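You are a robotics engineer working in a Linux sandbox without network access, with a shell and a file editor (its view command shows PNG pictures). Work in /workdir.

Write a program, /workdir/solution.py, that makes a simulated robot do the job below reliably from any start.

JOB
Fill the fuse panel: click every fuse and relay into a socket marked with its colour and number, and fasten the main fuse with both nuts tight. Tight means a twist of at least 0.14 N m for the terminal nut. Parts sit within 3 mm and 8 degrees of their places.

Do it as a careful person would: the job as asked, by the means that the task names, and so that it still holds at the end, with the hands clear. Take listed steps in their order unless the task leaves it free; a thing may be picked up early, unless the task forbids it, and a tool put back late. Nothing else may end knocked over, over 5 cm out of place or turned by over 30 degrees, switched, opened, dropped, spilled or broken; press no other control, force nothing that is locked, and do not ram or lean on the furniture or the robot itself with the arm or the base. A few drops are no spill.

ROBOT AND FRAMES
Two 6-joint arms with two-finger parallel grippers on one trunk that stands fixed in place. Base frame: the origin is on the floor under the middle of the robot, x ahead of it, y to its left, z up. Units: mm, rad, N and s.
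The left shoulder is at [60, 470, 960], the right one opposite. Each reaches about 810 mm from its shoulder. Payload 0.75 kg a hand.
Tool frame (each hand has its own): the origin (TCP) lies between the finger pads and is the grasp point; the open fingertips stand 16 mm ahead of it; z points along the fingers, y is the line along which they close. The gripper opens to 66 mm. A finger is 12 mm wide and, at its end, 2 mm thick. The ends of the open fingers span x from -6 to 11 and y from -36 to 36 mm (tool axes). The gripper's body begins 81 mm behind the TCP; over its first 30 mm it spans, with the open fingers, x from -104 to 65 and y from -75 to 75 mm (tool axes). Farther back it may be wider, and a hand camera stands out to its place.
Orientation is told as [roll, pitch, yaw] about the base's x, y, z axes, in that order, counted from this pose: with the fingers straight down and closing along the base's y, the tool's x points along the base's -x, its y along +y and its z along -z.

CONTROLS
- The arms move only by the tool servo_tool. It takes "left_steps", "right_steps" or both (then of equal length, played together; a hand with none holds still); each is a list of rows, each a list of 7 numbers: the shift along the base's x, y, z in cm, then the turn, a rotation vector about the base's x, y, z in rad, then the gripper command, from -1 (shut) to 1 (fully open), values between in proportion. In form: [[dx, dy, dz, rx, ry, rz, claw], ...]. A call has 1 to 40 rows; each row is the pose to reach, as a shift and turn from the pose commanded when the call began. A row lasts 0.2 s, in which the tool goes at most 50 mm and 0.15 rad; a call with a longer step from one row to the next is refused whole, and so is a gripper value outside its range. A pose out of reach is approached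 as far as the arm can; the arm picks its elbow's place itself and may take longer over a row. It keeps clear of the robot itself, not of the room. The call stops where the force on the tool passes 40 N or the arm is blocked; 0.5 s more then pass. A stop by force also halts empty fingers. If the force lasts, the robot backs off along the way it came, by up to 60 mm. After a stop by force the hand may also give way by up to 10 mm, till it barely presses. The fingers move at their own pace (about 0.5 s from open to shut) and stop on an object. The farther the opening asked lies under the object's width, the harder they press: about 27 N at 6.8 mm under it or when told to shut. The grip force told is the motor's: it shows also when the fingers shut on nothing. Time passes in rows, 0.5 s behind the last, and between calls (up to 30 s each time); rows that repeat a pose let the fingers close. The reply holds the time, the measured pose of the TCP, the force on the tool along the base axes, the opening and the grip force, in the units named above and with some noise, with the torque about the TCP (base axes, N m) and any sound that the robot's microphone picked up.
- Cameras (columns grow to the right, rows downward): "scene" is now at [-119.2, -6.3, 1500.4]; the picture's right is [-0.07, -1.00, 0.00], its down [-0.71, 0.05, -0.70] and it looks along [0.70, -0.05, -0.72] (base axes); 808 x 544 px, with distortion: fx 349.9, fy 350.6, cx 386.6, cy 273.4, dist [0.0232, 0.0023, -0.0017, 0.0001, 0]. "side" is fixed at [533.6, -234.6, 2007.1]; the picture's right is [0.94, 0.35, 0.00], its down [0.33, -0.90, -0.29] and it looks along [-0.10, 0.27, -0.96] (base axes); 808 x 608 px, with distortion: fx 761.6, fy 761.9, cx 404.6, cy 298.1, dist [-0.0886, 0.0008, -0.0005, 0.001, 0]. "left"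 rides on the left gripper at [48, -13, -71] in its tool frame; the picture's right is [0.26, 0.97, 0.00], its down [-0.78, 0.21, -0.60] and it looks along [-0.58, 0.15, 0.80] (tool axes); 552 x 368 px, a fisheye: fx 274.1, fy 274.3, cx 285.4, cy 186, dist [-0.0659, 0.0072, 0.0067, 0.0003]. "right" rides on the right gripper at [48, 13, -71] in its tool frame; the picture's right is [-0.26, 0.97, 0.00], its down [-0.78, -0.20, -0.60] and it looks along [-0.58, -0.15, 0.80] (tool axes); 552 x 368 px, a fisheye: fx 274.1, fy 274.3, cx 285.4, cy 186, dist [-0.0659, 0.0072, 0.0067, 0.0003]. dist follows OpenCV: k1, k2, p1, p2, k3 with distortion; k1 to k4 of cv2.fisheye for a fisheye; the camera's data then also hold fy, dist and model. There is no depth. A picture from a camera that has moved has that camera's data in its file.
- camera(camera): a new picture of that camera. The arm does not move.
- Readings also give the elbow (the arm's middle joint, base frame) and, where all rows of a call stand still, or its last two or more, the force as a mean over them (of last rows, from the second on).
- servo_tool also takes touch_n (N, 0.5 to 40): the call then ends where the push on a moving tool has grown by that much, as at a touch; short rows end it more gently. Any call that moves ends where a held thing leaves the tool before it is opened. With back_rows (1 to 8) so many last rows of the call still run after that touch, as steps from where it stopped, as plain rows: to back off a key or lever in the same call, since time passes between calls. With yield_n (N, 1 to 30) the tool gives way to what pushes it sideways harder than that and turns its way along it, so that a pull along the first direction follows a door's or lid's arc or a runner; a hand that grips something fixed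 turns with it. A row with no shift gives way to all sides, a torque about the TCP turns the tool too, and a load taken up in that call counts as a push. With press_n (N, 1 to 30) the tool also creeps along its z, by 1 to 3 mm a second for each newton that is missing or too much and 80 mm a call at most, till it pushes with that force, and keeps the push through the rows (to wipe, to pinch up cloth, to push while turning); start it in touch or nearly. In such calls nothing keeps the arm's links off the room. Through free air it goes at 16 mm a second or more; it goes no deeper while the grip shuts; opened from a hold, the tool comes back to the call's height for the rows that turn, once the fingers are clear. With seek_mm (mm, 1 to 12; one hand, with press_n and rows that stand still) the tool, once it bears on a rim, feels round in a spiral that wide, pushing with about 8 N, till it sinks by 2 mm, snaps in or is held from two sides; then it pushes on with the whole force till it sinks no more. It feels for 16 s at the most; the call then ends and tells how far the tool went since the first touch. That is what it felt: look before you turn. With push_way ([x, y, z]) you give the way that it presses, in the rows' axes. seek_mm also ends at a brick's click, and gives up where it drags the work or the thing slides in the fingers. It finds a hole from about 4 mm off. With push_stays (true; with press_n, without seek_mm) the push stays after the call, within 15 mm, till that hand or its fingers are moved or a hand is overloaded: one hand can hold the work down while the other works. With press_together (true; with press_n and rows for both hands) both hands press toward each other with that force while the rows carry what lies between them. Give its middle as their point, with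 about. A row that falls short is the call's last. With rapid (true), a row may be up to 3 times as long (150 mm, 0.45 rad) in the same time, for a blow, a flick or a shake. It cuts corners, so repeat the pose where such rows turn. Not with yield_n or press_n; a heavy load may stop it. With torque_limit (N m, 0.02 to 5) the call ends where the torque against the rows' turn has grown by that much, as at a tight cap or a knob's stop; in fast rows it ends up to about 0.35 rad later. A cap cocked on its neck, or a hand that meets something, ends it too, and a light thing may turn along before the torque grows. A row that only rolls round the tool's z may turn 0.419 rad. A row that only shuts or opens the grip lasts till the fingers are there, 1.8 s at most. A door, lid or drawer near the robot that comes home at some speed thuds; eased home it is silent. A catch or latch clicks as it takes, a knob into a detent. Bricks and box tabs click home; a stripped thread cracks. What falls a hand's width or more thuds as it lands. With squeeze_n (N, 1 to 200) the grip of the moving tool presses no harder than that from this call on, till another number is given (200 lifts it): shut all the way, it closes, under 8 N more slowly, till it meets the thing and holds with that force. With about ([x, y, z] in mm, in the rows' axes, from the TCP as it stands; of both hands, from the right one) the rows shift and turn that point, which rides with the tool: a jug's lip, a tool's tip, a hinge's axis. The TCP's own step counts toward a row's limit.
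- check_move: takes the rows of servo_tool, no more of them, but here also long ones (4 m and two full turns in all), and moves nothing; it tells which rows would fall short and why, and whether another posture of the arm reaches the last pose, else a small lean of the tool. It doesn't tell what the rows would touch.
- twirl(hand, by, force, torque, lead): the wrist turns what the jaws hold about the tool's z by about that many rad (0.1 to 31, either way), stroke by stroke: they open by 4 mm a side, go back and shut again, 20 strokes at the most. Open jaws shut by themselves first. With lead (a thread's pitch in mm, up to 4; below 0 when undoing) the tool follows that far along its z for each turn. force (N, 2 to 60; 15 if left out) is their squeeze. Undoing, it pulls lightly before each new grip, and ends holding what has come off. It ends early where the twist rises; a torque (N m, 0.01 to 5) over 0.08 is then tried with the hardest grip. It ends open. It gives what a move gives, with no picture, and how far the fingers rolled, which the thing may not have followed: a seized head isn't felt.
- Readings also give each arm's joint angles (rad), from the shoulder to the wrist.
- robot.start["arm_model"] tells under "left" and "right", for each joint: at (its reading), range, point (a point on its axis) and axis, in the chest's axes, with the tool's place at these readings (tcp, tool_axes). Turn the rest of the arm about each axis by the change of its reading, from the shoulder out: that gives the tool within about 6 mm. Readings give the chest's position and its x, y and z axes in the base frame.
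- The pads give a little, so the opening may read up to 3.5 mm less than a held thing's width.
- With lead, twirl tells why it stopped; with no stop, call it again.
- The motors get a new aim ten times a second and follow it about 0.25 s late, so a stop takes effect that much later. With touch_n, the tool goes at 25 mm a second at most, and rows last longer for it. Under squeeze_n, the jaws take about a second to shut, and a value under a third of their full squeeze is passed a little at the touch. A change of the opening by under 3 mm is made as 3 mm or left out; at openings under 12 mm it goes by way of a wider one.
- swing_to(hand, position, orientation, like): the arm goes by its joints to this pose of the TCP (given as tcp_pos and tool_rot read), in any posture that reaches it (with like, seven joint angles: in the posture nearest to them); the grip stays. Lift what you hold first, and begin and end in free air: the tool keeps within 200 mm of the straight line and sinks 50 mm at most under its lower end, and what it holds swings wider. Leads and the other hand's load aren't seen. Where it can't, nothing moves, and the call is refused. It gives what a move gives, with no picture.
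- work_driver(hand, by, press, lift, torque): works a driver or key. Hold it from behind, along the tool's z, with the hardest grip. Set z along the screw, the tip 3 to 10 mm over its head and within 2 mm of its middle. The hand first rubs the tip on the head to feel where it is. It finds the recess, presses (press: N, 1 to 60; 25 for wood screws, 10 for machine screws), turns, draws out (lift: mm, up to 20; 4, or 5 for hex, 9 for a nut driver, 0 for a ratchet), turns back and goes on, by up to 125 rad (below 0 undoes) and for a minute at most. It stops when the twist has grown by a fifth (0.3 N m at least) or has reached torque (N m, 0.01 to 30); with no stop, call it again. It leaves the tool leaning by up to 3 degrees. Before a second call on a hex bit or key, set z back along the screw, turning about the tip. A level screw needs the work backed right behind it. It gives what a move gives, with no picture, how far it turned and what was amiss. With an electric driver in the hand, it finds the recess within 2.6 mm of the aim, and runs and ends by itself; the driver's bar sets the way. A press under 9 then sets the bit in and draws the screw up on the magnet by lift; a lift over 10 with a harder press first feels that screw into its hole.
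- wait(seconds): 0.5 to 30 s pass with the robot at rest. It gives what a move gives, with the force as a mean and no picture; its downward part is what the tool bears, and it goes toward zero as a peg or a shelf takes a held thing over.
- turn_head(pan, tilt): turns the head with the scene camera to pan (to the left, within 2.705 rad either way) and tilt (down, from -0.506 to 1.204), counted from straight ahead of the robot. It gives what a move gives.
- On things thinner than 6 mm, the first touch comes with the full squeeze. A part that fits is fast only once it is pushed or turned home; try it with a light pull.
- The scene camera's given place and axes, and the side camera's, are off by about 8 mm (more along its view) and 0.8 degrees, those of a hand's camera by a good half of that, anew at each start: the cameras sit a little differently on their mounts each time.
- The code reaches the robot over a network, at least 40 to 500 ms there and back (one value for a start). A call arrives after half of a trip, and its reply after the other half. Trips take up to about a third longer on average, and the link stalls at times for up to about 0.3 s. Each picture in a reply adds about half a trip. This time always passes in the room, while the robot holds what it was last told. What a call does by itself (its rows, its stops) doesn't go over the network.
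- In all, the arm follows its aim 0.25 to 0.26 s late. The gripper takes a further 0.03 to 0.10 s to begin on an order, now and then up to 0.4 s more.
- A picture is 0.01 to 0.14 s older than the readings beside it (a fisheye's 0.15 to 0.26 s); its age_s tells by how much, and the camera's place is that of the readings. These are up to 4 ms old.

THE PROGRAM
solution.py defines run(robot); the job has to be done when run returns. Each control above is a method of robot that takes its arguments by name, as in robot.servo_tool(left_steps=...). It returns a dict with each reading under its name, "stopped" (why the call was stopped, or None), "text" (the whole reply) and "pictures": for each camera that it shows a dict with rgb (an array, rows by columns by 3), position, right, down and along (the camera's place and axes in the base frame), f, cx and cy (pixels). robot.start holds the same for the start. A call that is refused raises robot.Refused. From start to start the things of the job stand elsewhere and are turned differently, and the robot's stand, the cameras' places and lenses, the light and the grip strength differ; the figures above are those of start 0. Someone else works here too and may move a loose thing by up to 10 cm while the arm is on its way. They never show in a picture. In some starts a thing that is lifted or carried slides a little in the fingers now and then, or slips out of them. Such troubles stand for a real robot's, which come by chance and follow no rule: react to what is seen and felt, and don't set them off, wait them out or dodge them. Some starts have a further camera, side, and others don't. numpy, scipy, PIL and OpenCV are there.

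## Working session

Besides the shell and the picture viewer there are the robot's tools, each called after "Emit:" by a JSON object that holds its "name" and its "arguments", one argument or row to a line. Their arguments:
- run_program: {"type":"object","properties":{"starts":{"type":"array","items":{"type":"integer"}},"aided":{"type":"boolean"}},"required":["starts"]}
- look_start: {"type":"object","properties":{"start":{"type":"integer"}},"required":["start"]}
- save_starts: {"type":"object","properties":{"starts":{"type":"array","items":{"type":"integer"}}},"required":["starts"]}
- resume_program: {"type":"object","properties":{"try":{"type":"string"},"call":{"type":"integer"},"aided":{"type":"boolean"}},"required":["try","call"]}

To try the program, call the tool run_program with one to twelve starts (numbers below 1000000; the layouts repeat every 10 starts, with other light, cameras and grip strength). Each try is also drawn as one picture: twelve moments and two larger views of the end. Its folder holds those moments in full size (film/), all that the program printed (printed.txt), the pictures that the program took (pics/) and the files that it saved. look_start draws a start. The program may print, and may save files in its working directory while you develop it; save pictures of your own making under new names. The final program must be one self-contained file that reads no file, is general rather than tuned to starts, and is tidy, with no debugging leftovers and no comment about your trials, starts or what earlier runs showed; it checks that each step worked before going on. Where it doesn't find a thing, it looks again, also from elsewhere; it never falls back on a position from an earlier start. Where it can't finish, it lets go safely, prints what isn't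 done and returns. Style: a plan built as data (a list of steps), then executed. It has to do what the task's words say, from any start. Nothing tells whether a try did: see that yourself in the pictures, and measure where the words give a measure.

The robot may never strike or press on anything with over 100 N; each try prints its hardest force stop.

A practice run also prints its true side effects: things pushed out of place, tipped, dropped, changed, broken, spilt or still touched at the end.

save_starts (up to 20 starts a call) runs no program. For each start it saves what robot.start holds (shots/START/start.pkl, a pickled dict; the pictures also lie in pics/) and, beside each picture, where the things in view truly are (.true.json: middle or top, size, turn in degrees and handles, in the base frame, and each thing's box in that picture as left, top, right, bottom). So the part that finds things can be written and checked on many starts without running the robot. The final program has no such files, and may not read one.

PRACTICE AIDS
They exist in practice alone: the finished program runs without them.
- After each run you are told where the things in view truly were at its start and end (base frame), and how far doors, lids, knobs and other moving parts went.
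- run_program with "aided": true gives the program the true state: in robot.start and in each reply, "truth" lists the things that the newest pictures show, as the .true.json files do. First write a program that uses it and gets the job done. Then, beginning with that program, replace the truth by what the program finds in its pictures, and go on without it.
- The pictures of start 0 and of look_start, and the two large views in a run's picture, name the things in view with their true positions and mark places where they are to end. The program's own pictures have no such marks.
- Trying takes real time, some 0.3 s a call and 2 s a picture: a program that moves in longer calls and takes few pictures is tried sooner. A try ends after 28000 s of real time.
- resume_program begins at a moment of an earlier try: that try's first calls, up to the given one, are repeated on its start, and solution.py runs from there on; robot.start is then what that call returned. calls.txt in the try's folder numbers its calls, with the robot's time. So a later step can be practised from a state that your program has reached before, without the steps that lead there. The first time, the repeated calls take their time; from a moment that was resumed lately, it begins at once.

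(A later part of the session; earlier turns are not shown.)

```bash
cd /workdir && cat src/a_geo.py src/b_model.py src/c_view.py
```

```text
import contextlib
import functools
import itertools

import cv2
import numpy as np
from scipy import ndimage
from scipy.optimize import least_squares
from scipy.spatial.transform import Rotation

# ----------------------------------------------------------------------------------------------
# Geometry. Poses are 4 x 4 matrices. "World" is the panel's frame: its origin is the middle of
# the panel's top, x runs from the blade row to the relay row, z is up. Units: mm, rad, N.
# ----------------------------------------------------------------------------------------------

EX, EY, EZ = np.eye(3)
DOWN = np.diag([-1.0, 1.0, -1.0])
norm = np.linalg.norm


def pose(R=None, p=(0, 0, 0)):
    T = np.eye(4)
    if R is not None:
        T[:3, :3] = R
    T[:3, 3] = p
    return T


def poses(R, p):
    T = np.tile(np.eye(4), (len(R), 1, 1))
    T[:, :3, :3], T[:, :3, 3] = R, p
    return T


def shift(*p):
    return pose(None, np.ravel(p))


def inv(T):
    return pose(T[:3, :3].T, -T[:3, :3].T @ T[:3, 3])


def rot(vector):
    return cv2.Rodrigues(np.asarray(vector, float))[0]


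def rotvec(R):
    return Rotation.from_matrix(R[:3, :3]).as_rotvec()


def rx(a):
    return rot((a, 0, 0))


def ry(a):
    return rot((0, a, 0))


def rz(a):
    return rot((0, 0, a))


def apply(T, P):
    return np.asarray(P, float) @ T[:3, :3].T + T[:3, 3]


def apply_each(T, P):
    """The points in each of a stack of poses."""
    return P @ np.swapaxes(T[:, :3, :3], 1, 2) + T[:, None, :3, 3]


def twist(x):
    return pose(rot(x[3:6]), x[:3])


def untwist(T):
    return np.r_[T[:3, 3], rotvec(T)]


def adjoint(T):
    """Takes a small motion (shift, turn) from a frame to the frame that this one has the pose T in."""
    R = T[:3, :3]
    return np.block([[R, np.cross(T[:3, 3], R.T).T], [0 * R, R]])


def blend(A, B, t):
    return pose(A[:3, :3] @ rot(t * rotvec(A[:3, :3].T @ B[:3, :3])), A[:3, 3] * (1 - t) + B[:3, 3] * t)


def unit(v):
    return np.asarray(v, float) / (norm(v, axis=-1, keepdims=True) + 1e-12)


def wrap(a, period=2 * np.pi):
    return (a + period / 2) % period - period / 2


def heading(v):
    return np.arctan2(v[1], v[0])


def nearest_rotation(M):
    u, _, vt = np.linalg.svd(np.asarray(M, float))
    return u @ vt


def first(items):
    return items[0]


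def leaning(azimuth, lean, camera_low=True):
    """Tool axes for fingers that point down, tipped by `lean` so that the wrist lies toward `azimuth`."""
    return rz(azimuth + np.pi) @ ry(-lean) @ rz(0 if camera_low else np.pi) @ DOWN


class Trouble(Exception):
    """A step did not come off; the text says what was seen or felt."""


class OutOfReach(Trouble):
    """A part cannot be got at as things stand."""


# ----------------------------------------------------------------------------------------------
# Dimensions of the panel, the parts and the gripper.
# ----------------------------------------------------------------------------------------------

BENCH = -30.0
HOLDER_TOP = -11.0
# The two wooden holders: size of the top, and middles of the slots in it.
HOLDERS = (((210.0, 112.0), [(x, y) for x in (35.8, -20.2, -76.2) for y in (40, 0, -40) if (x, y) != (35.8, -40)]),
           ((210.0, 134.0), []))

# Size of each body. A part's own frame has its origin under the middle of the body, as it is fitted.
BODY = {"blade": (29.0, 9.0, 21.5), "cartridge": (15.0, 12.0, 28.0), "relay": (26.0, 22.0, 24.0),
        "main": (17.0, 25.0, 14.0), "nut": (18.0, 18.0, 14.0)}
PINS = {"blade": 12.5, "cartridge": 0.0, "relay": 12.0, "main": 0.0, "nut": 0.0}
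SUNK = {"cartridge": 14.0, "relay": 12.0}        # how deep they stand in the tray
POCKET = {"blade": 7.0, "cartridge": 11.0, "relay": 3.0}

# Kind, socket middle and label middle.
SOCKETS = ([("blade", (-47.6, 105.25 - 29 * i), (-72.0, 105.3 - 29 * i)) for i in range(8)]
           + [("cartridge", (7.25, 107.7 - 29 * i), (-11.2, 107.7 - 29 * i)) for i in range(5)]
           + [("relay", (59.15, 84.7 - 54 * i), (36.17, 84.65 - 54 * i)) for i in range(4)])
LABELS = [(*label, 15.1, 24.1) for _, _, label in SOCKETS] + [(-14.7, -73.0, 9.1, 44.1)]
STUDS = np.array([(5.1, -48.1), (5.1, -98.1)])
STUD_TOP, COLLAR_TOP = 20.0, 5.0
MAIN_HOME = pose(rz(np.pi / 2), (*STUDS.mean(0), 3.0))
NUT_START, NUT_SEAT = 12.8, 7.0             # height of a nut where its thread takes, and where it is down
TIGHT = 0.15                                # N m

# Sections of a finger along the tool's z: z, x from, x to, y from, y to (y outward from the tip's face).
FINGER = np.array([(16, -2.5, 7.5, 0.0, 1.7), (-20, -15.7, 15.0, 3.7, 17.3), (-40, -23.0, 20.0, 5.8, 25.0),
                   (-47, -26.0, 29.0, 6.0, 27.0), (-60, -29.0, 31.0, 6.0, 28.0), (-81, -21.0, 23.0, 6.0, 28.0)])
FINGERTIP = np.array([2.5, 0.0, 16.0])
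FULL_OPENING = 66.0


def lines(spec):
    """Turns (from, to, outward, count) into an array of (point, tangent, outward) along edges."""
    out = []
    for a, b, outward, count in spec:
        a, b = np.array(a, float), np.array(b, float)
        out += [[a + (b - a) * (i + 0.5) / count, unit(b - a), outward] for i in range(count)]
    return np.array(out, float).reshape(-1, 3, 3)


def moved(T, edges):
    return np.stack([apply(T, edges[:, 0]), edges[:, 1] @ T[:3, :3].T, edges[:, 2] @ T[:3, :3].T], 1)


def rectangle(x, y, length, width, sign=1):
    spec = []
    for s in (-1, 1):
        u, v = x + s * length / 2, y + s * width / 2
        spec.append(((u, y - 0.4 * width, 0), (u, y + 0.4 * width, 0), (s * sign, 0, 0), max(2, round(width / 4))))
        spec.append(((x - 0.4 * length, v, 0), (x + 0.4 * length, v, 0), (0, s * sign, 0), max(2, round(length / 4))))
    return lines(spec)


def circle(x, y, z, radius, count):
    """Edge points of a level circle; a negative radius makes it a hole."""
    a = np.arange(count) * 2 * np.pi / count
    out = np.c_[np.cos(a), np.sin(a), 0 * a]
    return np.stack([(x, y, z) + radius * out, np.cross(EZ, out), out], 1)


LABEL_EDGES = np.concatenate([rectangle(*label) for label in LABELS])
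SOCKET_EDGES = [rectangle(*middle, BODY[kind][0] + 0.55, BODY[kind][1] + 0.55, -1) for kind, middle, _ in SOCKETS]


def finger_edges(opening):
    """The straight edges of both fingers that outline them for the hand's camera."""
    spec = []
    for s in (-1, 1):
        y = s * (opening / 2 + 0.05)
        near, far = np.array([7.43, y, 16.0]), np.array([-2.41, y, 16.0])
        outer = near + s * 1.6 * EY
        back, front = np.array([-0.366, s * 0.104, -1]), np.array([0.205, s * 0.433, -1])
        spec += [(far + 2 * back, far + 50 * back, (0, -s, 0), 14),
                 (outer + 2 * front, outer + 30 * front, (0, s, 0.3), 12),
                 (near - 2 * EX, far + 1.5 * EX, (0, -s, 0), 6)]
    return lines(spec)


def finger_points(opening, heights, across=2):
    """Points on the outline of the fingers: array of (finger, height, point, xyz)."""
    x0, x1, y0, y1 = (np.interp(-heights, -FINGER[:, 0], FINGER[:, k])[:, None] for k in range(1, 5))
    t = np.linspace(0, 1, across)
    u, v = np.r_[t, t, 0, 1], np.r_[0 * t, 0 * t + 1, 0.5, 0.5]
    x, y = x0 + (x1 - x0) * u, opening / 2 + y0 + (y1 - y0) * v
    return np.array([np.stack([x, s * y, heights[:, None] + 0 * x], -1) for s in (-1, 1)])


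# ----------------------------------------------------------------------------------------------
# Pictures, and fitting of edge models to them.
# ----------------------------------------------------------------------------------------------

GLARE = np.sqrt(232 + 8)                    # the level of a feature image over which nothing can be told apart


def sample(image, uv):
    """The image at these pixels; NaN outside it."""
    count = uv.size // 2
    rows = np.zeros((count // 256 + 1, 256, 2), np.float32)
    rows.reshape(-1, 2)[:count] = uv.reshape(-1, 2)
    values = cv2.remap(image, rows, None, cv2.INTER_LINEAR, borderValue=(np.nan,) * 4)
    return values.reshape((-1,) + image.shape[2:])[:count].reshape(uv.shape[:-1] + image.shape[2:])


class View:
    """One picture with its lens. `given` is the camera's pose as told, `T` takes world points to its axes."""

    def __init__(self, picture):
        self.rgb = np.asarray(picture["rgb"], np.float32)
        axes = np.array([picture["right"], picture["down"], picture["along"]], float).T
        self.given = pose(nearest_rotation(axes), picture["position"])
        self.f = np.array([picture["f"], picture.get("fy", picture["f"])], float)
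        self.c = np.array([picture["cx"], picture["cy"]], float)
        self.k = np.r_[np.asarray(picture.get("dist", ()), float), np.zeros(5)]
        self.fisheye = picture.get("model") == "fisheye"
        self.T = inv(self.given)
        self.neutral, self.likeness = None, {}
        self.hidden = np.zeros(self.rgb.shape[:2], bool)
        if self.fisheye:
            rows, columns = np.indices(self.hidden.shape)
            self.hidden = np.hypot(columns - self.c[0], rows - self.c[1]) > 0.99 * self.f[0]

    @property
    def eye(self):
        return inv(self.T)[:3, 3]

    def project(self, P):
        """Pixels of points in the camera's axes."""
        x, y, z, k = P[..., 0], P[..., 1], P[..., 2], self.k
        if self.fisheye:
            r = np.hypot(x, y) + 1e-9
            angle = np.arctan2(r, z)
            t = np.minimum(angle * angle, 2.5)
            gain = angle * (1 + t * (k[0] + t * (k[1] + t * (k[2] + t * k[3])))) / r
            u, v = gain * x, gain * y
        else:
            x, y = x / np.maximum(z, 1), y / np.maximum(z, 1)
            r2 = np.minimum(x * x + y * y, 4.0)
            gain = 1 + r2 * (k[0] + r2 * (k[1] + r2 * k[4]))
            u = x * gain + 2 * k[2] * x * y + k[3] * (r2 + 2 * x * x)
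            v = y * gain + k[2] * (r2 + 2 * y * y) + 2 * k[3] * x * y
        return np.stack([u, v], -1) * self.f + self.c

    def pixels(self, P):
        return self.project(apply(self.T, P))

    def ray(self, column, row):
        """World direction in which a fisheye's pixel looks."""
        d = (np.stack([column, row], -1) - self.c) / self.f
        angles = np.linspace(0, 1.4, 50)
        radii = (self.project(np.c_[np.sin(angles), 0 * angles, np.cos(angles)])[:, 0] - self.c[0]) / self.f[0]
        angle = np.interp(norm(d, axis=-1), radii, angles)[..., None]
        return np.concatenate([unit(d) * np.sin(angle), np.cos(angle)], -1) @ self.T[:3, :3]

    def cover(self, corners, grow=2):
        """Mask of the convex body with these corners (camera's axes)."""
        t = np.linspace(0, 0.5, 3)[:, None, None, None]
        points = (corners[None, :, None] * t + corners[None, None] * (1 - t)).reshape(-1, 3)
        mask = np.zeros(self.hidden.shape, np.uint8)
        hull = cv2.convexHull(self.project(points).round().astype(np.int32))
        cv2.fillConvexPoly(mask, hull, 1)
        if grow:
            cv2.polylines(mask, [hull], True, 1, 2 * grow + 1)
        return mask > 0

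    def feature(self, values, blur=0.6, hide=None):
        """A smoothed feature image with NaN where something is in the way."""
        image = cv2.GaussianBlur(values, (0, 0), blur)
        image[self.hidden if hide is None else self.hidden | hide] = np.nan
        return image

    def grey(self, blur=0.6, hide=None):
        return self.feature(np.sqrt(self.rgb.mean(2) + 8), blur, hide)

    def colour(self, blur=0.6, hide=None):
        return self.feature(np.sqrt(self.rgb + 8), blur, hide)


def ground(xs, ys, z):
    x, y = np.meshgrid(xs, ys, indexing="ij")
    return np.stack([x, y, np.full(x.shape, float(z))], -1)


def normals(view, T, edges):
    """Pixels of the edge points and their outward normals in the picture."""
    P = apply(T, edges[:, 0])
    at = view.project(P)
    along = view.project(P + 0.1 * edges[:, 1] @ T[:3, :3].T) - at
    out = view.project(P + 0.1 * edges[:, 2] @ T[:3, :3].T) - at
    n = unit(along[:, ::-1] * (1, -1))
    return at, n * np.where((n * out).sum(1) < 0, -1, 1)[:, None]


def find_steps(image, at, n, reach):
    """Offset and height of the clearest step along each normal: a fall in a one-channel image, else any change."""
    s = np.arange(-reach - 1, reach + 1.01, 0.5)
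    values = sample(image, at[:, None] + n[:, None] * s[None, :, None])
    step = values[:, :-2] - values[:, 2:]
    if step.ndim == 3:
        step = norm(step, axis=2) / np.sqrt(step.shape[2])
    seen = np.isfinite(step).all(1) & (values.reshape(len(at), -1) < GLARE).any(1)
    step = np.nan_to_num(step)
    inner = step[:, 1:-1]
    peak = (inner >= step[:, :-2]) & (inner >= step[:, 2:])
    i = (inner * peak * np.exp(-0.5 * (s[2:-2] / reach) ** 2)).argmax(1) + 1
    k = np.arange(len(i))
    low, top, high = step[k, i - 1], step[k, i], step[k, i + 1]
    offset = s[1:-1][i] + 0.5 * np.clip(0.5 * (low - high) / np.minimum(low - 2 * top + high, -1e-6), -1, 1)
    return offset, np.where(seen, top * peak[k, i - 1], np.nan)


class Fit:
    """Result of `align`: correction X, its information matrix, and how many edge points bear it out."""

    def __init__(self, X, information, good, seen):
        self.X, self.information, self.good, self.seen = X, information, good, seen
        self.support = good / max(seen, 1)


def align(sights, sigma, X=None, reaches=(4, 2.5, 1.5, 1.5), floor=0.35):
    """Finds the small motion X that lays models on pictures. A sight is (view, image, T, edges), seen at T @ X."""
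    X, sights = np.eye(4) if X is None else X, [sight for sight in sights if len(sight[3])]
    if not sights:
        return Fit(X, np.zeros((6, 6)), 0, 0)
    prior = np.diag(np.r_[1 / np.asarray(sigma, float) ** 2, 1 / 0.25 ** 2])
    swell = 0.0
    for reach in reaches:
        found, seen = [], 0
        for view, image, T, edges in sights:
            at, n = normals(view, T @ X, edges)
            offset, height = find_steps(image, at, n, reach)
            ok = np.nan_to_num(height) > floor
            seen += np.isfinite(height).sum()
            found.append((view, T, edges[ok, 0], (at + n * offset[:, None])[ok], n[ok], height[ok]))
        for _ in range(3):
            rows, misses, weights = [], [], []
            for view, T, P, target, n, height in found:
                Q = apply(T @ X, P)
                at = view.project(Q)
                G = np.stack([((view.project(Q + 0.01 * d) - at) * n).sum(1) / 0.01 for d in (T @ X)[:3, :3].T], 1)
                rows.append(np.c_[G, np.cross(P, G), np.ones(len(P))])
                misses.append(((at - target) * n).sum(1) + swell)
                weights.append(np.minimum(1, height / (3 * floor)))
            J, miss = np.concatenate(rows), np.concatenate(misses)
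            w = np.concatenate(weights) / (1 + (4 * miss / reach) ** 2) / 0.45 ** 2
            H = J.T @ (J * w[:, None])
            step = -np.linalg.solve(H + prior, J.T @ (w * miss) + prior @ np.r_[untwist(X), swell])
            X, swell = X @ twist(step), swell + step[6]
    information = H[:6, :6] - np.outer(H[:6, 6], H[:6, 6]) / (H[6, 6] + prior[6, 6])
    return Fit(X, information, int((np.abs(miss) < 0.8).sum()), int(seen))


def search(sights, sigma, seed=0, gap=2.0, cap=2.5, first=2500):
    """Wide search for the motion that gives most contrast across the edges; a start for `align`."""
    rng = np.random.default_rng(seed)
    sigma = np.asarray(sigma, float)
    outward = [normals(view, T, edges)[1] for view, _, T, edges in sights]
    best, spread = np.zeros(6), np.eye(6)
    for turn in range(7):
        tries = best + rng.normal(size=(first if turn == 0 else 400, 6)) @ spread.T
        tries[0] = best
        R = Rotation.from_rotvec(tries[:, 3:] * sigma[3:]).as_matrix()
        score = -0.5 * cap * (tries ** 2).sum(1)
        for (view, image, T, edges), n in zip(sights, outward):
            at = view.project(apply(T, edges[:, 0] @ R.transpose(0, 2, 1) + (tries[:, :3] * sigma[:3])[:, None]))
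            half = n * gap * (1.3 - 0.1 * turn)
            step = sample(image, at - half) - sample(image, at + half)
            if step.ndim == 3:
                step = norm(step, axis=2) / np.sqrt(step.shape[2])
            score += np.nan_to_num(np.clip(step, -cap, cap), nan=0.2 * cap).sum(1)
        top = tries[np.argsort(-score)[:20]]
        best = top[0]
        spread = np.linalg.cholesky(0.7 * (top - best).T @ (top - best) / len(top) + 0.1 * spread @ spread.T)
    return twist(best * sigma)
```

```bash
cd /workdir && cat src/d_arm.py src/e_panel.py src/f_room.py
```

```text
# ----------------------------------------------------------------------------------------------
# One arm: kinematics, self-calibration, and moves that make up for sag and friction.
# ----------------------------------------------------------------------------------------------

JOINTS = [0, 1, 3, 4, 5, 6]
MAX_REACH = 592.0


class Kinematics:
    """Waist, shoulder, elbow and a roll-pitch-roll wrist; all angles are zero with the arm straight up."""

    def __init__(self, model, chest):
        points, tip = np.array(model["point"])[JOINTS] + chest, np.array(model["tcp"]) + chest
        self.shoulder = points[1]
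        self.links = norm(np.diff([points[1], points[2], points[4], tip], axis=0), axis=1)
        q = self.inverse(pose(nearest_rotation(np.array(model["tool_axes"]).T), tip))
        sign = np.sign((self.jacobian(q)[3:].T * np.array(model["axis"])[JOINTS]).sum(1))
        zero = np.array(model["at"])[JOINTS] - sign * q
        self.limits = np.sort((np.array(model["range"])[JOINTS] - zero[:, None]) * sign[:, None], 1)

    def chain(self, q):
        R, p, axes, points = np.eye(3), self.shoulder, [], []
        for angle, axis, length in zip(q, (EZ, EY, EY, EZ, EY, EZ), (0, self.links[0], 0, self.links[1], 0, self.links[2])):
            axes.append(R @ axis)
            points.append(p)
            R = R @ rot(axis * angle)
            p = p + R[:, 2] * length
        return pose(R, p), np.array(axes), np.array(points)

    def forward(self, q):
        return self.chain(q)[0]

    def jacobian(self, q):
        T, axes, points = self.chain(q)
        return np.vstack([np.cross(axes, T[:3, 3] - points).T, axes.T])

    def wrist(self, T):
        return T[..., :3, 3] - T[..., :3, 2] * self.links[2] - self.shoulder

    def inverse(self, T):
        """Joint angles for a pose, or for each of a stack of poses."""
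        (x, y, z), (a, b) = np.moveaxis(self.wrist(T), -1, 0), self.links[:2]
        waist = np.arctan2(y, x)
        elbow = np.arccos(np.clip((x * x + y * y + z * z - a * a - b * b) / (2 * a * b), -1, 1))
        lift = np.arctan2(np.hypot(x, y), z) - np.arctan2(b * np.sin(elbow), a + b * np.cos(elbow))
        forearm = Rotation.from_euler("ZY", np.stack([waist, lift + elbow], -1)).as_matrix()
        M = np.swapaxes(forearm, -1, -2) @ T[..., :3, :3]
        return np.stack([waist, lift, elbow, np.arctan2(M[..., 1, 2], M[..., 0, 2]),
                         np.arccos(np.clip(M[..., 2, 2], -1, 1)), np.arctan2(M[..., 2, 1], -M[..., 2, 0])], -1)

    def reach(self, q):
        a, b = self.links[:2]
        return np.sqrt(a * a + b * b + 2 * a * b * np.cos(np.maximum(q[..., 2], 0)))

    def weight(self, q):
        """Rough torque of the arm's own weight on each joint, N m."""
        T, axes, points = self.chain(q)
        masses = ((2, (points[1] + points[2]) / 2, 0.8), (3, (points[2] + points[4]) / 2, 0.75),
                  (6, apply(T, (-15, 0, -115)), 0.9))
        torque = np.zeros(6)
        for carried_by, middle, mass in masses:
            torque[:carried_by] += (axes * np.cross(middle - points, -9.81e-3 * mass * EZ)).sum(1)[:carried_by]
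        return torque


class Arm:
    def __init__(self, robot, side):
        self.robot, self.side = robot, side
        self.sign = 1 if side == "left" else -1
        start = robot.start
        self.kin = Kinematics(start["arm_model"][side], np.array(start["chest position"]))
        self.note(start)
        self.given_mount = inv(self.read) @ View(start["pictures"][side]).given
        self.command, self.claw = self.read, 1.0
        self.rest = pose(DOWN, (380, 500 * self.sign, 1020))
        self.base = np.eye(4)               # the panel in the robot's base frame, as this arm has it
        self.offsets = np.zeros(6)          # true joint angles less those that are read
        self.hand = np.eye(4)               # the true tool frame in that of the arm's model
        self.mount = self.given_mount       # the camera in the tool's frame
        self.local = np.eye(4)              # what the latest picture adds to the calibration
        self.sightings, self.finger_fit = [], None
        self.neutral = None                 # the panel's grey in this hand's camera
        self.load = None                    # the part in the hand
        self.lags = []
        self.sag = np.array([0, 0.002, 0.004, 0.01, 0.01, 0.01])
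        self.band = np.array([0.004, 0.013, 0.008, 0.003, 0.003, 0.005])
        self.bias = np.zeros(6)

    # -- readings

    def note(self, reply):
        self.reply = reply
        R = Rotation.from_euler("xyz", reply[self.side + "_tool_rot"]).as_matrix() @ DOWN
        self.read = pose(R, reply[self.side + "_tcp_pos"])
        self.opening = reply[self.side + "_opening"]
        self.force = np.array(reply.get(self.side + "_mean force", reply[self.side + "_contact_force"]), float)

    @property
    def q(self):
        return self.kin.inverse(self.read)

    @property
    def shoulder(self):
        return apply(inv(self.base), self.kin.shoulder)

    def tool_at(self, q):
        return inv(self.base) @ self.kin.forward(q + self.offsets) @ self.hand @ self.local

    @property
    def tool(self):
        return self.tool_at(self.q)

    def joints_for(self, T):
        return self.kin.inverse(self.base @ T @ inv(self.hand @ self.local)) - self.offsets

    def slack(self, T):
        """How far a pose lies inside the arm's reach and joint ranges, in mm or their like."""
        q = self.joints_for(T)
        stretch = np.maximum(self.kin.reach(q), norm(self.kin.wrist(self.base @ T), axis=-1) - 4)
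        ranges = np.minimum(q - self.kin.limits[:, 0], self.kin.limits[:, 1] - q).min(-1) - 0.08
        return np.min([MAX_REACH - stretch, 150 * ranges, 150 * (q[..., 4] - 0.3), stretch - 230], 0)

    # -- pictures

    def look(self):
        view = View(self.robot.camera(camera=self.side)["pictures"][self.side])
        self.read = view.given @ inv(self.given_mount)
        view.q, view.opening, view.bare, view.neutral = self.q, self.opening, view.hidden, self.neutral
        self.locate(view)
        return view

    def locate(self, view):
        """Gives a picture its pose in the world and masks the fingers in it."""
        view.tool = self.tool_at(view.q)
        view.T = inv(view.tool @ self.mount)
        view.hidden = view.bare.copy()
        for finger in apply(inv(self.mount), finger_points(view.opening, FINGER[:, 0])[:, :, :4]):
            for a, b in zip(finger, finger[1:]):
                view.hidden |= view.cover(np.r_[a, b])

    def calibrate(self, base_guess):
        """Panel pose, joint offsets, hand and camera mount from all sightings of the panel and of the fingers."""
        prior = 1 / np.r_[40, 40, 30, 0.004, 0.004, 0.15, [0.035] * 6, [1.3] * 3, [0.004] * 3, [5.0] * 3, [0.008] * 3]
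        self.local, one = np.eye(4), np.eye(6)
        for _ in range(6):
            now = np.r_[untwist(inv(base_guess) @ self.base), self.offsets, untwist(self.hand),
                        untwist(self.mount @ inv(self.given_mount))]
            blocks = []
            for q, camera, root in self.sightings:
                tool, J = self.tool_at(q), self.kin.jacobian(q + self.offsets)
                J = np.kron(np.eye(2), (self.base @ tool)[:3, :3].T) @ J
                blocks.append(root @ np.c_[-adjoint(inv(tool)), J, one, one, untwist(inv(tool) @ camera @ inv(self.mount))])
            if self.finger_fit:
                seen, root = self.finger_fit
                blocks.append(root @ np.c_[np.zeros((6, 18)), one, untwist(seen @ inv(self.mount))])
            rows = np.concatenate([block / (1 + block[:, -1] @ block[:, -1] / 12) ** 0.25 for block in blocks])
            step = np.linalg.lstsq(np.r_[rows[:, :-1], np.diag(prior)], np.r_[rows[:, -1], -prior * now], rcond=None)[0]
            self.base, self.offsets = self.base @ twist(step[:6]), self.offsets + step[6:12]
            self.hand, self.mount = self.hand @ twist(step[12:18]), twist(step[18:]) @ self.mount
        return np.sqrt(np.mean(rows[:, -1] ** 2))

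    # -- moves

    def play(self, commands, opening=None, **options):
        """Sends commanded poses (base frame) as rows; returns why the arm stopped, or None."""
        if opening is not None:
            self.claw = float(np.clip(2 * opening / FULL_OPENING - 1, -1, 1))
        for first in range(0, len(commands), 40):
            batch = commands[first:first + 40]
            rows = [[*(T[:3, 3] - self.command[:3, 3]) / 10, *rotvec(T[:3, :3] @ self.command[:3, :3].T), self.claw]
                    for T in batch]
            reply = self.robot.servo_tool(**{self.side + "_steps": [[float(v) for v in row] for row in rows]}, **options)
            self.command = batch[-1]
            self.note(reply)
            if reply["stopped"]:
                self.command = self.read
                return reply["stopped"]
        return None

    def anchor(self):
        """Makes the commanded pose a known one that holds the arm where it is."""
        command = self.kin.forward(self.q + self.lead(self.q, 0))
        angles = Rotation.from_matrix(command[:3, :3] @ DOWN).as_euler("xyz")
        self.note(self.robot.swing_to(hand=self.side, position=command[:3, 3].tolist(), orientation=angles.tolist(),
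                                      like=self.reply[self.side + "_joint angles"]))
        self.command = command

    def lead(self, q, way):
        """By how much the command has to lead each joint that moves that way."""
        return self.bias - self.sag * self.kin.weight(q) + self.band * way

    def learn(self, way):
        """Refits sag and friction to the lag of those joints that have just moved a clear way."""
        q = self.q
        self.lags = self.lags[-60:] + [(self.kin.weight(q), way, self.kin.inverse(self.command) - q)]
        weight, ways, lag = (np.array(column) for column in zip(*self.lags))
        for j in range(6):
            use = ways[:, j] != 0
            A = np.c_[np.ones(use.sum()), -weight[use, j], ways[use, j]] / 0.003
            prior = np.diag([1 / 0.004, 1 / (0.003 if j < 3 else 0.02), 1 / 0.003])
            guess = prior @ (0, 0.002, (0.004, 0.013, 0.008, 0.003, 0.003, 0.005)[j])
            fit = np.linalg.lstsq(np.r_[A, prior], np.r_[lag[use, j] / 0.003, guess], rcond=None)[0]
            self.bias[j], self.sag[j], self.band[j] = fit[0], fit[1], max(fit[2], 0.001)

    def follow(self, path, speed, opening=None):
        """Runs through joint angles (as read) at `speed` mm a row, leading each joint by its sag and friction."""
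        path = np.array([self.q] + list(path))
        tools = [self.kin.forward(q) for q in path]
        cost = [max(norm(B[:3, 3] - A[:3, 3]) / speed, norm(rotvec(inv(A) @ B)) / min(0.13, speed / 200), 1e-6)
                for A, B in zip(tools, tools[1:])]
        along = np.r_[0, np.cumsum(cost)]
        marks = np.linspace(0, along[-1], int(np.ceil(along[-1])) + 1)[1:]
        if along[-1] > 1.5:
            marks = np.r_[marks[:-1], along[-1] - 0.3, along[-1]]
        lag = self.kin.inverse(self.command) - path[0]
        previous, run, commands = path[0], np.zeros(6), []
        for mark in marks:
            q = np.array([np.interp(mark, along, column) for column in path.T])
            run = np.where((q - previous) * run < 0, 0, run) + q - previous
            lag = lag + self.lead(q, 0) - self.lead(previous, 0)
            lag = lag + np.clip(self.lead(q, np.sign(run)) - lag, -6 * np.abs(q - previous), 6 * np.abs(q - previous))
            commands.append(self.kin.forward(q + lag))
            previous = q
        stopped = self.play(self.spaced(commands), opening)
        if stopped:
            self.anchor()
            raise Trouble(f"the {self.side} arm was stopped: {stopped}")
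        return np.sign(run) * (np.abs(run) > 0.03)

    def spaced(self, commands):
        """Adds rows where a step would be longer than allowed."""
        out, last = [], self.command
        for T in commands:
            count = int(np.ceil(max(norm(T[:3, 3] - last[:3, 3]) / 48, norm(rotvec(inv(last) @ T)) / 0.145, 1e-9)))
            out += [blend(last, T, (i + 1) / count) for i in range(count)]
            last = T
        return out

    def line(self, A, B):
        count = int(max(norm(B[:3, 3] - A[:3, 3]) / 12, norm(rotvec(inv(A) @ B)) / 0.08)) + 1
        return [self.joints_for(blend(A, B, (i + 1) / count)) for i in range(count)]

    def glide(self, T, speed, opening=None):
        """Moves the tool along a straight line to a world pose."""
        self.follow(self.line(self.tool, T), speed, opening)

    def arc(self, a, b):
        count = int(np.abs(b - a).max() / 0.03) + 1
        return [a + (b - a) * (i + 1) / count for i in range(count)]

    def grip(self, opening):
        if self.play([self.command] * 2, opening):
            self.anchor()


# ----------------------------------------------------------------------------------------------
# Finding the panel, and calibrating an arm on its labels.
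# ----------------------------------------------------------------------------------------------

def find_panel(view):
    """The panel's pose in the base frame from an overview picture, with a score from 0 to 1."""
    step = 2.0
    xs, ys = np.arange(250, 850, step), np.arange(-450, 600, step)
    grey = np.sqrt(view.rgb.max(2) + 8)
    best = (-1.0, None)
    for z in (830, 790, 870):
        top = np.nan_to_num(sample(grey, view.pixels(ground(xs, ys, z))), nan=8.0)
        top = cv2.GaussianBlur(top, (0, 0), 1.0) - cv2.GaussianBlur(top, (0, 0), 9.0)
        for yaw in np.radians(np.arange(-24, 25, 3)):
            P = ground(np.arange(-42, 43) * step, np.arange(-62, 63) * step, 0) @ rz(yaw)
            pattern = np.zeros(P.shape[:2], np.float32)
            for x, y, length, width in LABELS:
                pattern[(np.abs(P[..., 0] - x) < length / 2) & (np.abs(P[..., 1] - y) < width / 2)] = 1
            pattern = cv2.GaussianBlur(pattern, (0, 0), 1.5) - cv2.GaussianBlur(pattern, (0, 0), 9.0)
            scores = cv2.matchTemplate(top, pattern, cv2.TM_CCOEFF_NORMED)
            i, j = np.unravel_index(scores.argmax(), scores.shape)
            score = scores[i, j] - 0.08 * (z != 830)
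            if score > best[0]:
                best = (score, pose(rz(yaw), (xs[i + 42], ys[j + 62], z)))
    return best


def fit_panel(arm, view, sigma, solids=(), wide=False):
    """Fits the panel to a hand camera's picture; the correction is a motion in the tool's frame."""
    edges, T = np.concatenate([LABEL_EDGES] + SOCKET_EDGES), inv(arm.mount)
    at, n = normals(view, view.T, edges)
    resolved = ((view.pixels(edges[:, 0] + edges[:, 2]) - at) * n).sum(1) > 0.7
    use = resolved & in_sight(view.eye, edges[:, 0], solids, 1.5)
    edges = moved(inv(view.tool), edges)
    sights = [(view, view.grey(), T, edges[use])]
    if not wide:
        return align(sights, sigma, reaches=(3, 2, 1.5))
    rough = [(view, view.grey(1.5), T, edges[:len(LABEL_EDGES):2])]
    best = None
    for seed in range(6):
        fit = align(sights, 2 * np.asarray(sigma), search(rough, sigma, seed, first=4000))
        if best is None or fit.good > best.good:
            best = fit
        if best.support > 0.7:
            break
    return best


def root_of(information, sigma):
    """Square root of the information that is left once an error of `sigma` is allowed for."""
    covariance = np.linalg.inv(information + 1e-6 * np.diag(1 / np.square(sigma))) + np.diag(np.square(sigma))
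    return np.linalg.cholesky(np.linalg.inv(covariance)).T


def record_sighting(arm, view, fit):
    camera = view.tool @ inv(fit.X) @ arm.mount
    arm.sightings.append((view.q, camera, root_of(fit.information, [0.3] * 3 + [0.0015] * 3)))


def fit_fingers(arm, views):
    """Finds the camera's place on the gripper from the fingers' outline, in pictures with changing background."""
    sights = []
    for opening in sorted({round(view.opening / 10) for view in views}):
        group = [view for view in views if round(view.opening / 10) == opening]
        mean = np.mean([view.rgb.mean(2) for view in group], 0)
        image = -cv2.GaussianBlur(np.sqrt(mean + 8), (0, 0), 0.6)
        sights.append((group[0], image, inv(arm.given_mount), finger_edges(np.mean([view.opening for view in group]))))
    sigma = [5.0] * 3 + [0.008] * 3
    fit = max((align(sights, sigma, search(sights, sigma, seed, gap=3.0, cap=1.5), floor=0.2) for seed in range(4)),
              key=lambda fit: fit.good)
    arm.finger_fit = (inv(fit.X) @ arm.given_mount, root_of(fit.information, [0.1] * 3 + [0.001] * 3))
    return fit


# ----------------------------------------------------------------------------------------------
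# Solids: what hides what, what touches what, and which edges show.
# ----------------------------------------------------------------------------------------------

def box_points(low, high, step):
    """Points along the edges of a box."""
    axes = [np.linspace(a, b, max(2, int(np.ceil((b - a) / step)) + 1)) for a, b in zip(low, high)]
    P = np.stack(np.meshgrid(*axes, indexing="ij"), -1).reshape(-1, 3)
    return P[((P == low) | (P == high)).sum(1) >= 2]


HAND_BODY = np.concatenate(
    [box_points(np.array(low), np.array(high), 26) for low, high in (
        ((42, -26, -92), (66, 0, -66)), ((-25, -78, -115), (25, 78, -81)), ((-40, -40, -200), (40, 40, -115)))]
    + [[(x, y, z) for y in (-22, 0, 22)] for x, z in ((-102, -97), (-112, -119), (-83, -105), (-62, -112))])
FINGER_HEIGHTS = np.array([16.0, 12, 8, 3, -3, -10, -18, -27, -37, -47, -60, -72])


def hand_points(arm, opening):
    return np.r_[finger_points(opening, FINGER_HEIGHTS, 3).reshape(-1, 3), HAND_BODY * (1, arm.sign, 1)]


class Solid:
    """A box, or an upright cylinder that fills it, between two corners in the frame T."""

    def __init__(self, low, high, is_round=False, T=np.eye(4)):
        low, high = np.array(low, float), np.array(high, float)
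        self.T, self.half, self.round = T @ shift((low + high) / 2), (high - low) / 2, is_round

    def at(self, T):
        return Solid(-self.half, self.half, self.round, T @ self.T)

    def local(self, P):
        return (P - self.T[:3, 3]) @ self.T[:3, :3]

    def distance(self, P):
        Q = self.local(P)
        d = np.abs(Q) - self.half
        if self.round:
            d = np.stack([np.hypot(Q[..., 0], Q[..., 1]) - self.half[0], d[..., 2]], -1)
        return np.sqrt((np.maximum(d, 0) ** 2).sum(-1)) + np.minimum(d.max(-1), 0)

    def entry(self, eye, P, grow=0.0):
        """The share of the way from the eye to each point at which the solid is met; infinite if it is not."""
        a, half = self.local(eye), self.half + grow
        d = self.local(P) - a + 1e-9
        ends = (-half - a) / d, (half - a) / d
        enter, leave = np.minimum(*ends).max(-1), np.maximum(*ends).min(-1)
        if self.round:
            dd = (d[..., :2] ** 2).sum(-1)
            middle = -(d[..., :2] @ a[:2]) / dd
            square = middle ** 2 - (a[:2] @ a[:2] - half[0] ** 2) / dd
            chord = np.sign(square) * np.sqrt(np.abs(square))
            enter, leave = np.maximum(enter, middle - chord), np.minimum(leave, middle + chord)
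        return np.where((enter < leave) & (enter > 0), enter, np.inf)

    def points(self, step):
        if not self.round:
            return apply(self.T, box_points(-self.half, self.half, step))
        ring = np.array([(np.cos(a), np.sin(a), z) for a in np.arange(12) * np.pi / 6 for z in (-1, 1)])
        return apply(self.T, ring * self.half)

    def edges(self, eye, step=2.0):
        """The edges and outlines that face the eye."""
        eye, half, spec = self.local(eye), self.half - min(0.25, self.half.min() / 4), []
        if self.round:
            side = np.arccos(min(1, half[0] / norm(eye[:2])))
            for a in heading(eye) + np.array([-side, side]):
                out = np.array([np.cos(a), np.sin(a), 0])
                spec.append(((out - 0.7 * EZ) * half, (out + 0.7 * EZ) * half, out, int(half[2]) + 1))
            for out, end in itertools.product(circle(0, 0, 0, 1, 28)[:, 0], (-1, 1)):
                p = (out + end * EZ) * half
                if max((eye - p) @ out, end * (eye - p)[2]) > 0:
                    spec.append((p - np.cross(EZ, out), p + np.cross(EZ, out), out + end * EZ, 1))
        else:
            for k, s, t in itertools.product(range(3), (-1, 1), (-1, 1)):
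                along, u, v = np.roll(np.eye(3), -k, 0) * [[1], [s], [t]]
                p, length = (u + v) * half, half[k] - 1.2
                if length > 0.5 and max((eye - p) @ u, (eye - p) @ v) > 0:
                    spec.append((p - length * along, p + length * along, u + v, int(2 * length / step) + 1))
        return moved(self.T, lines(spec))


def in_sight(eye, P, solids, grow=-0.6):
    free = np.ones(P.shape[:-1], bool)
    for solid in solids:
        free &= solid.entry(eye, P, grow) > 1
    return free


def shows(view, P, solids, farthest=290.0):
    """Which of the points a picture shows from near and steep enough."""
    ray = P - view.eye
    clear = sample(view.hidden.astype(np.float32), view.pixels(P)) == 0
    return clear & (norm(ray, axis=-1) < farthest) & (unit(ray)[..., 2] < -0.55) & in_sight(view.eye, P, solids)


def part_edges(kind, eye):
    """The edges of a part that an eye at this place in the part's frame can see."""
    solids = SOLIDS[kind]
    edges = np.concatenate([solid.edges(eye) for solid in solids] + [circle(*hole, 14) for hole in HOLES.get(kind, ())])
    for solid in solids:
        edges = edges[solid.entry(eye, edges[:, 0], -0.4) > 1]
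    return edges


SOLIDS = {
    "blade": [Solid((-14.5, -4.5, 0), (14.5, 4.5, 22)), Solid((-12, -1, -12), (-4, 1, 0)), Solid((4, -1, -12), (12, 1, 0))],
    "cartridge": [Solid((-7.5, -6, 0), (7.5, 6, 28))],
    "relay": [Solid((-13, -11, 0), (13, 11, 24)), Solid((-9, -6, -12), (9, -4, 0)), Solid((-9, 4, -12), (9, 6, 0))],
    "main": [Solid((-12.5, -8.5, 0), (12.5, 8.5, 14)), Solid((-34, -8, 2), (-12.5, 8, 4)), Solid((12.5, -8, 2), (34, 8, 4))],
    "nut": [Solid((-10, -10, 6.5), (10, 10, 17), True), Solid((-5.5, -5.5, 0), (5.5, 5.5, 6.5), True)],
}
HOLES = {"main": [(-25, 0, 4, -3.3), (25, 0, 4, -3.3)], "nut": [(0, 0, 17, -3.2)]}
```

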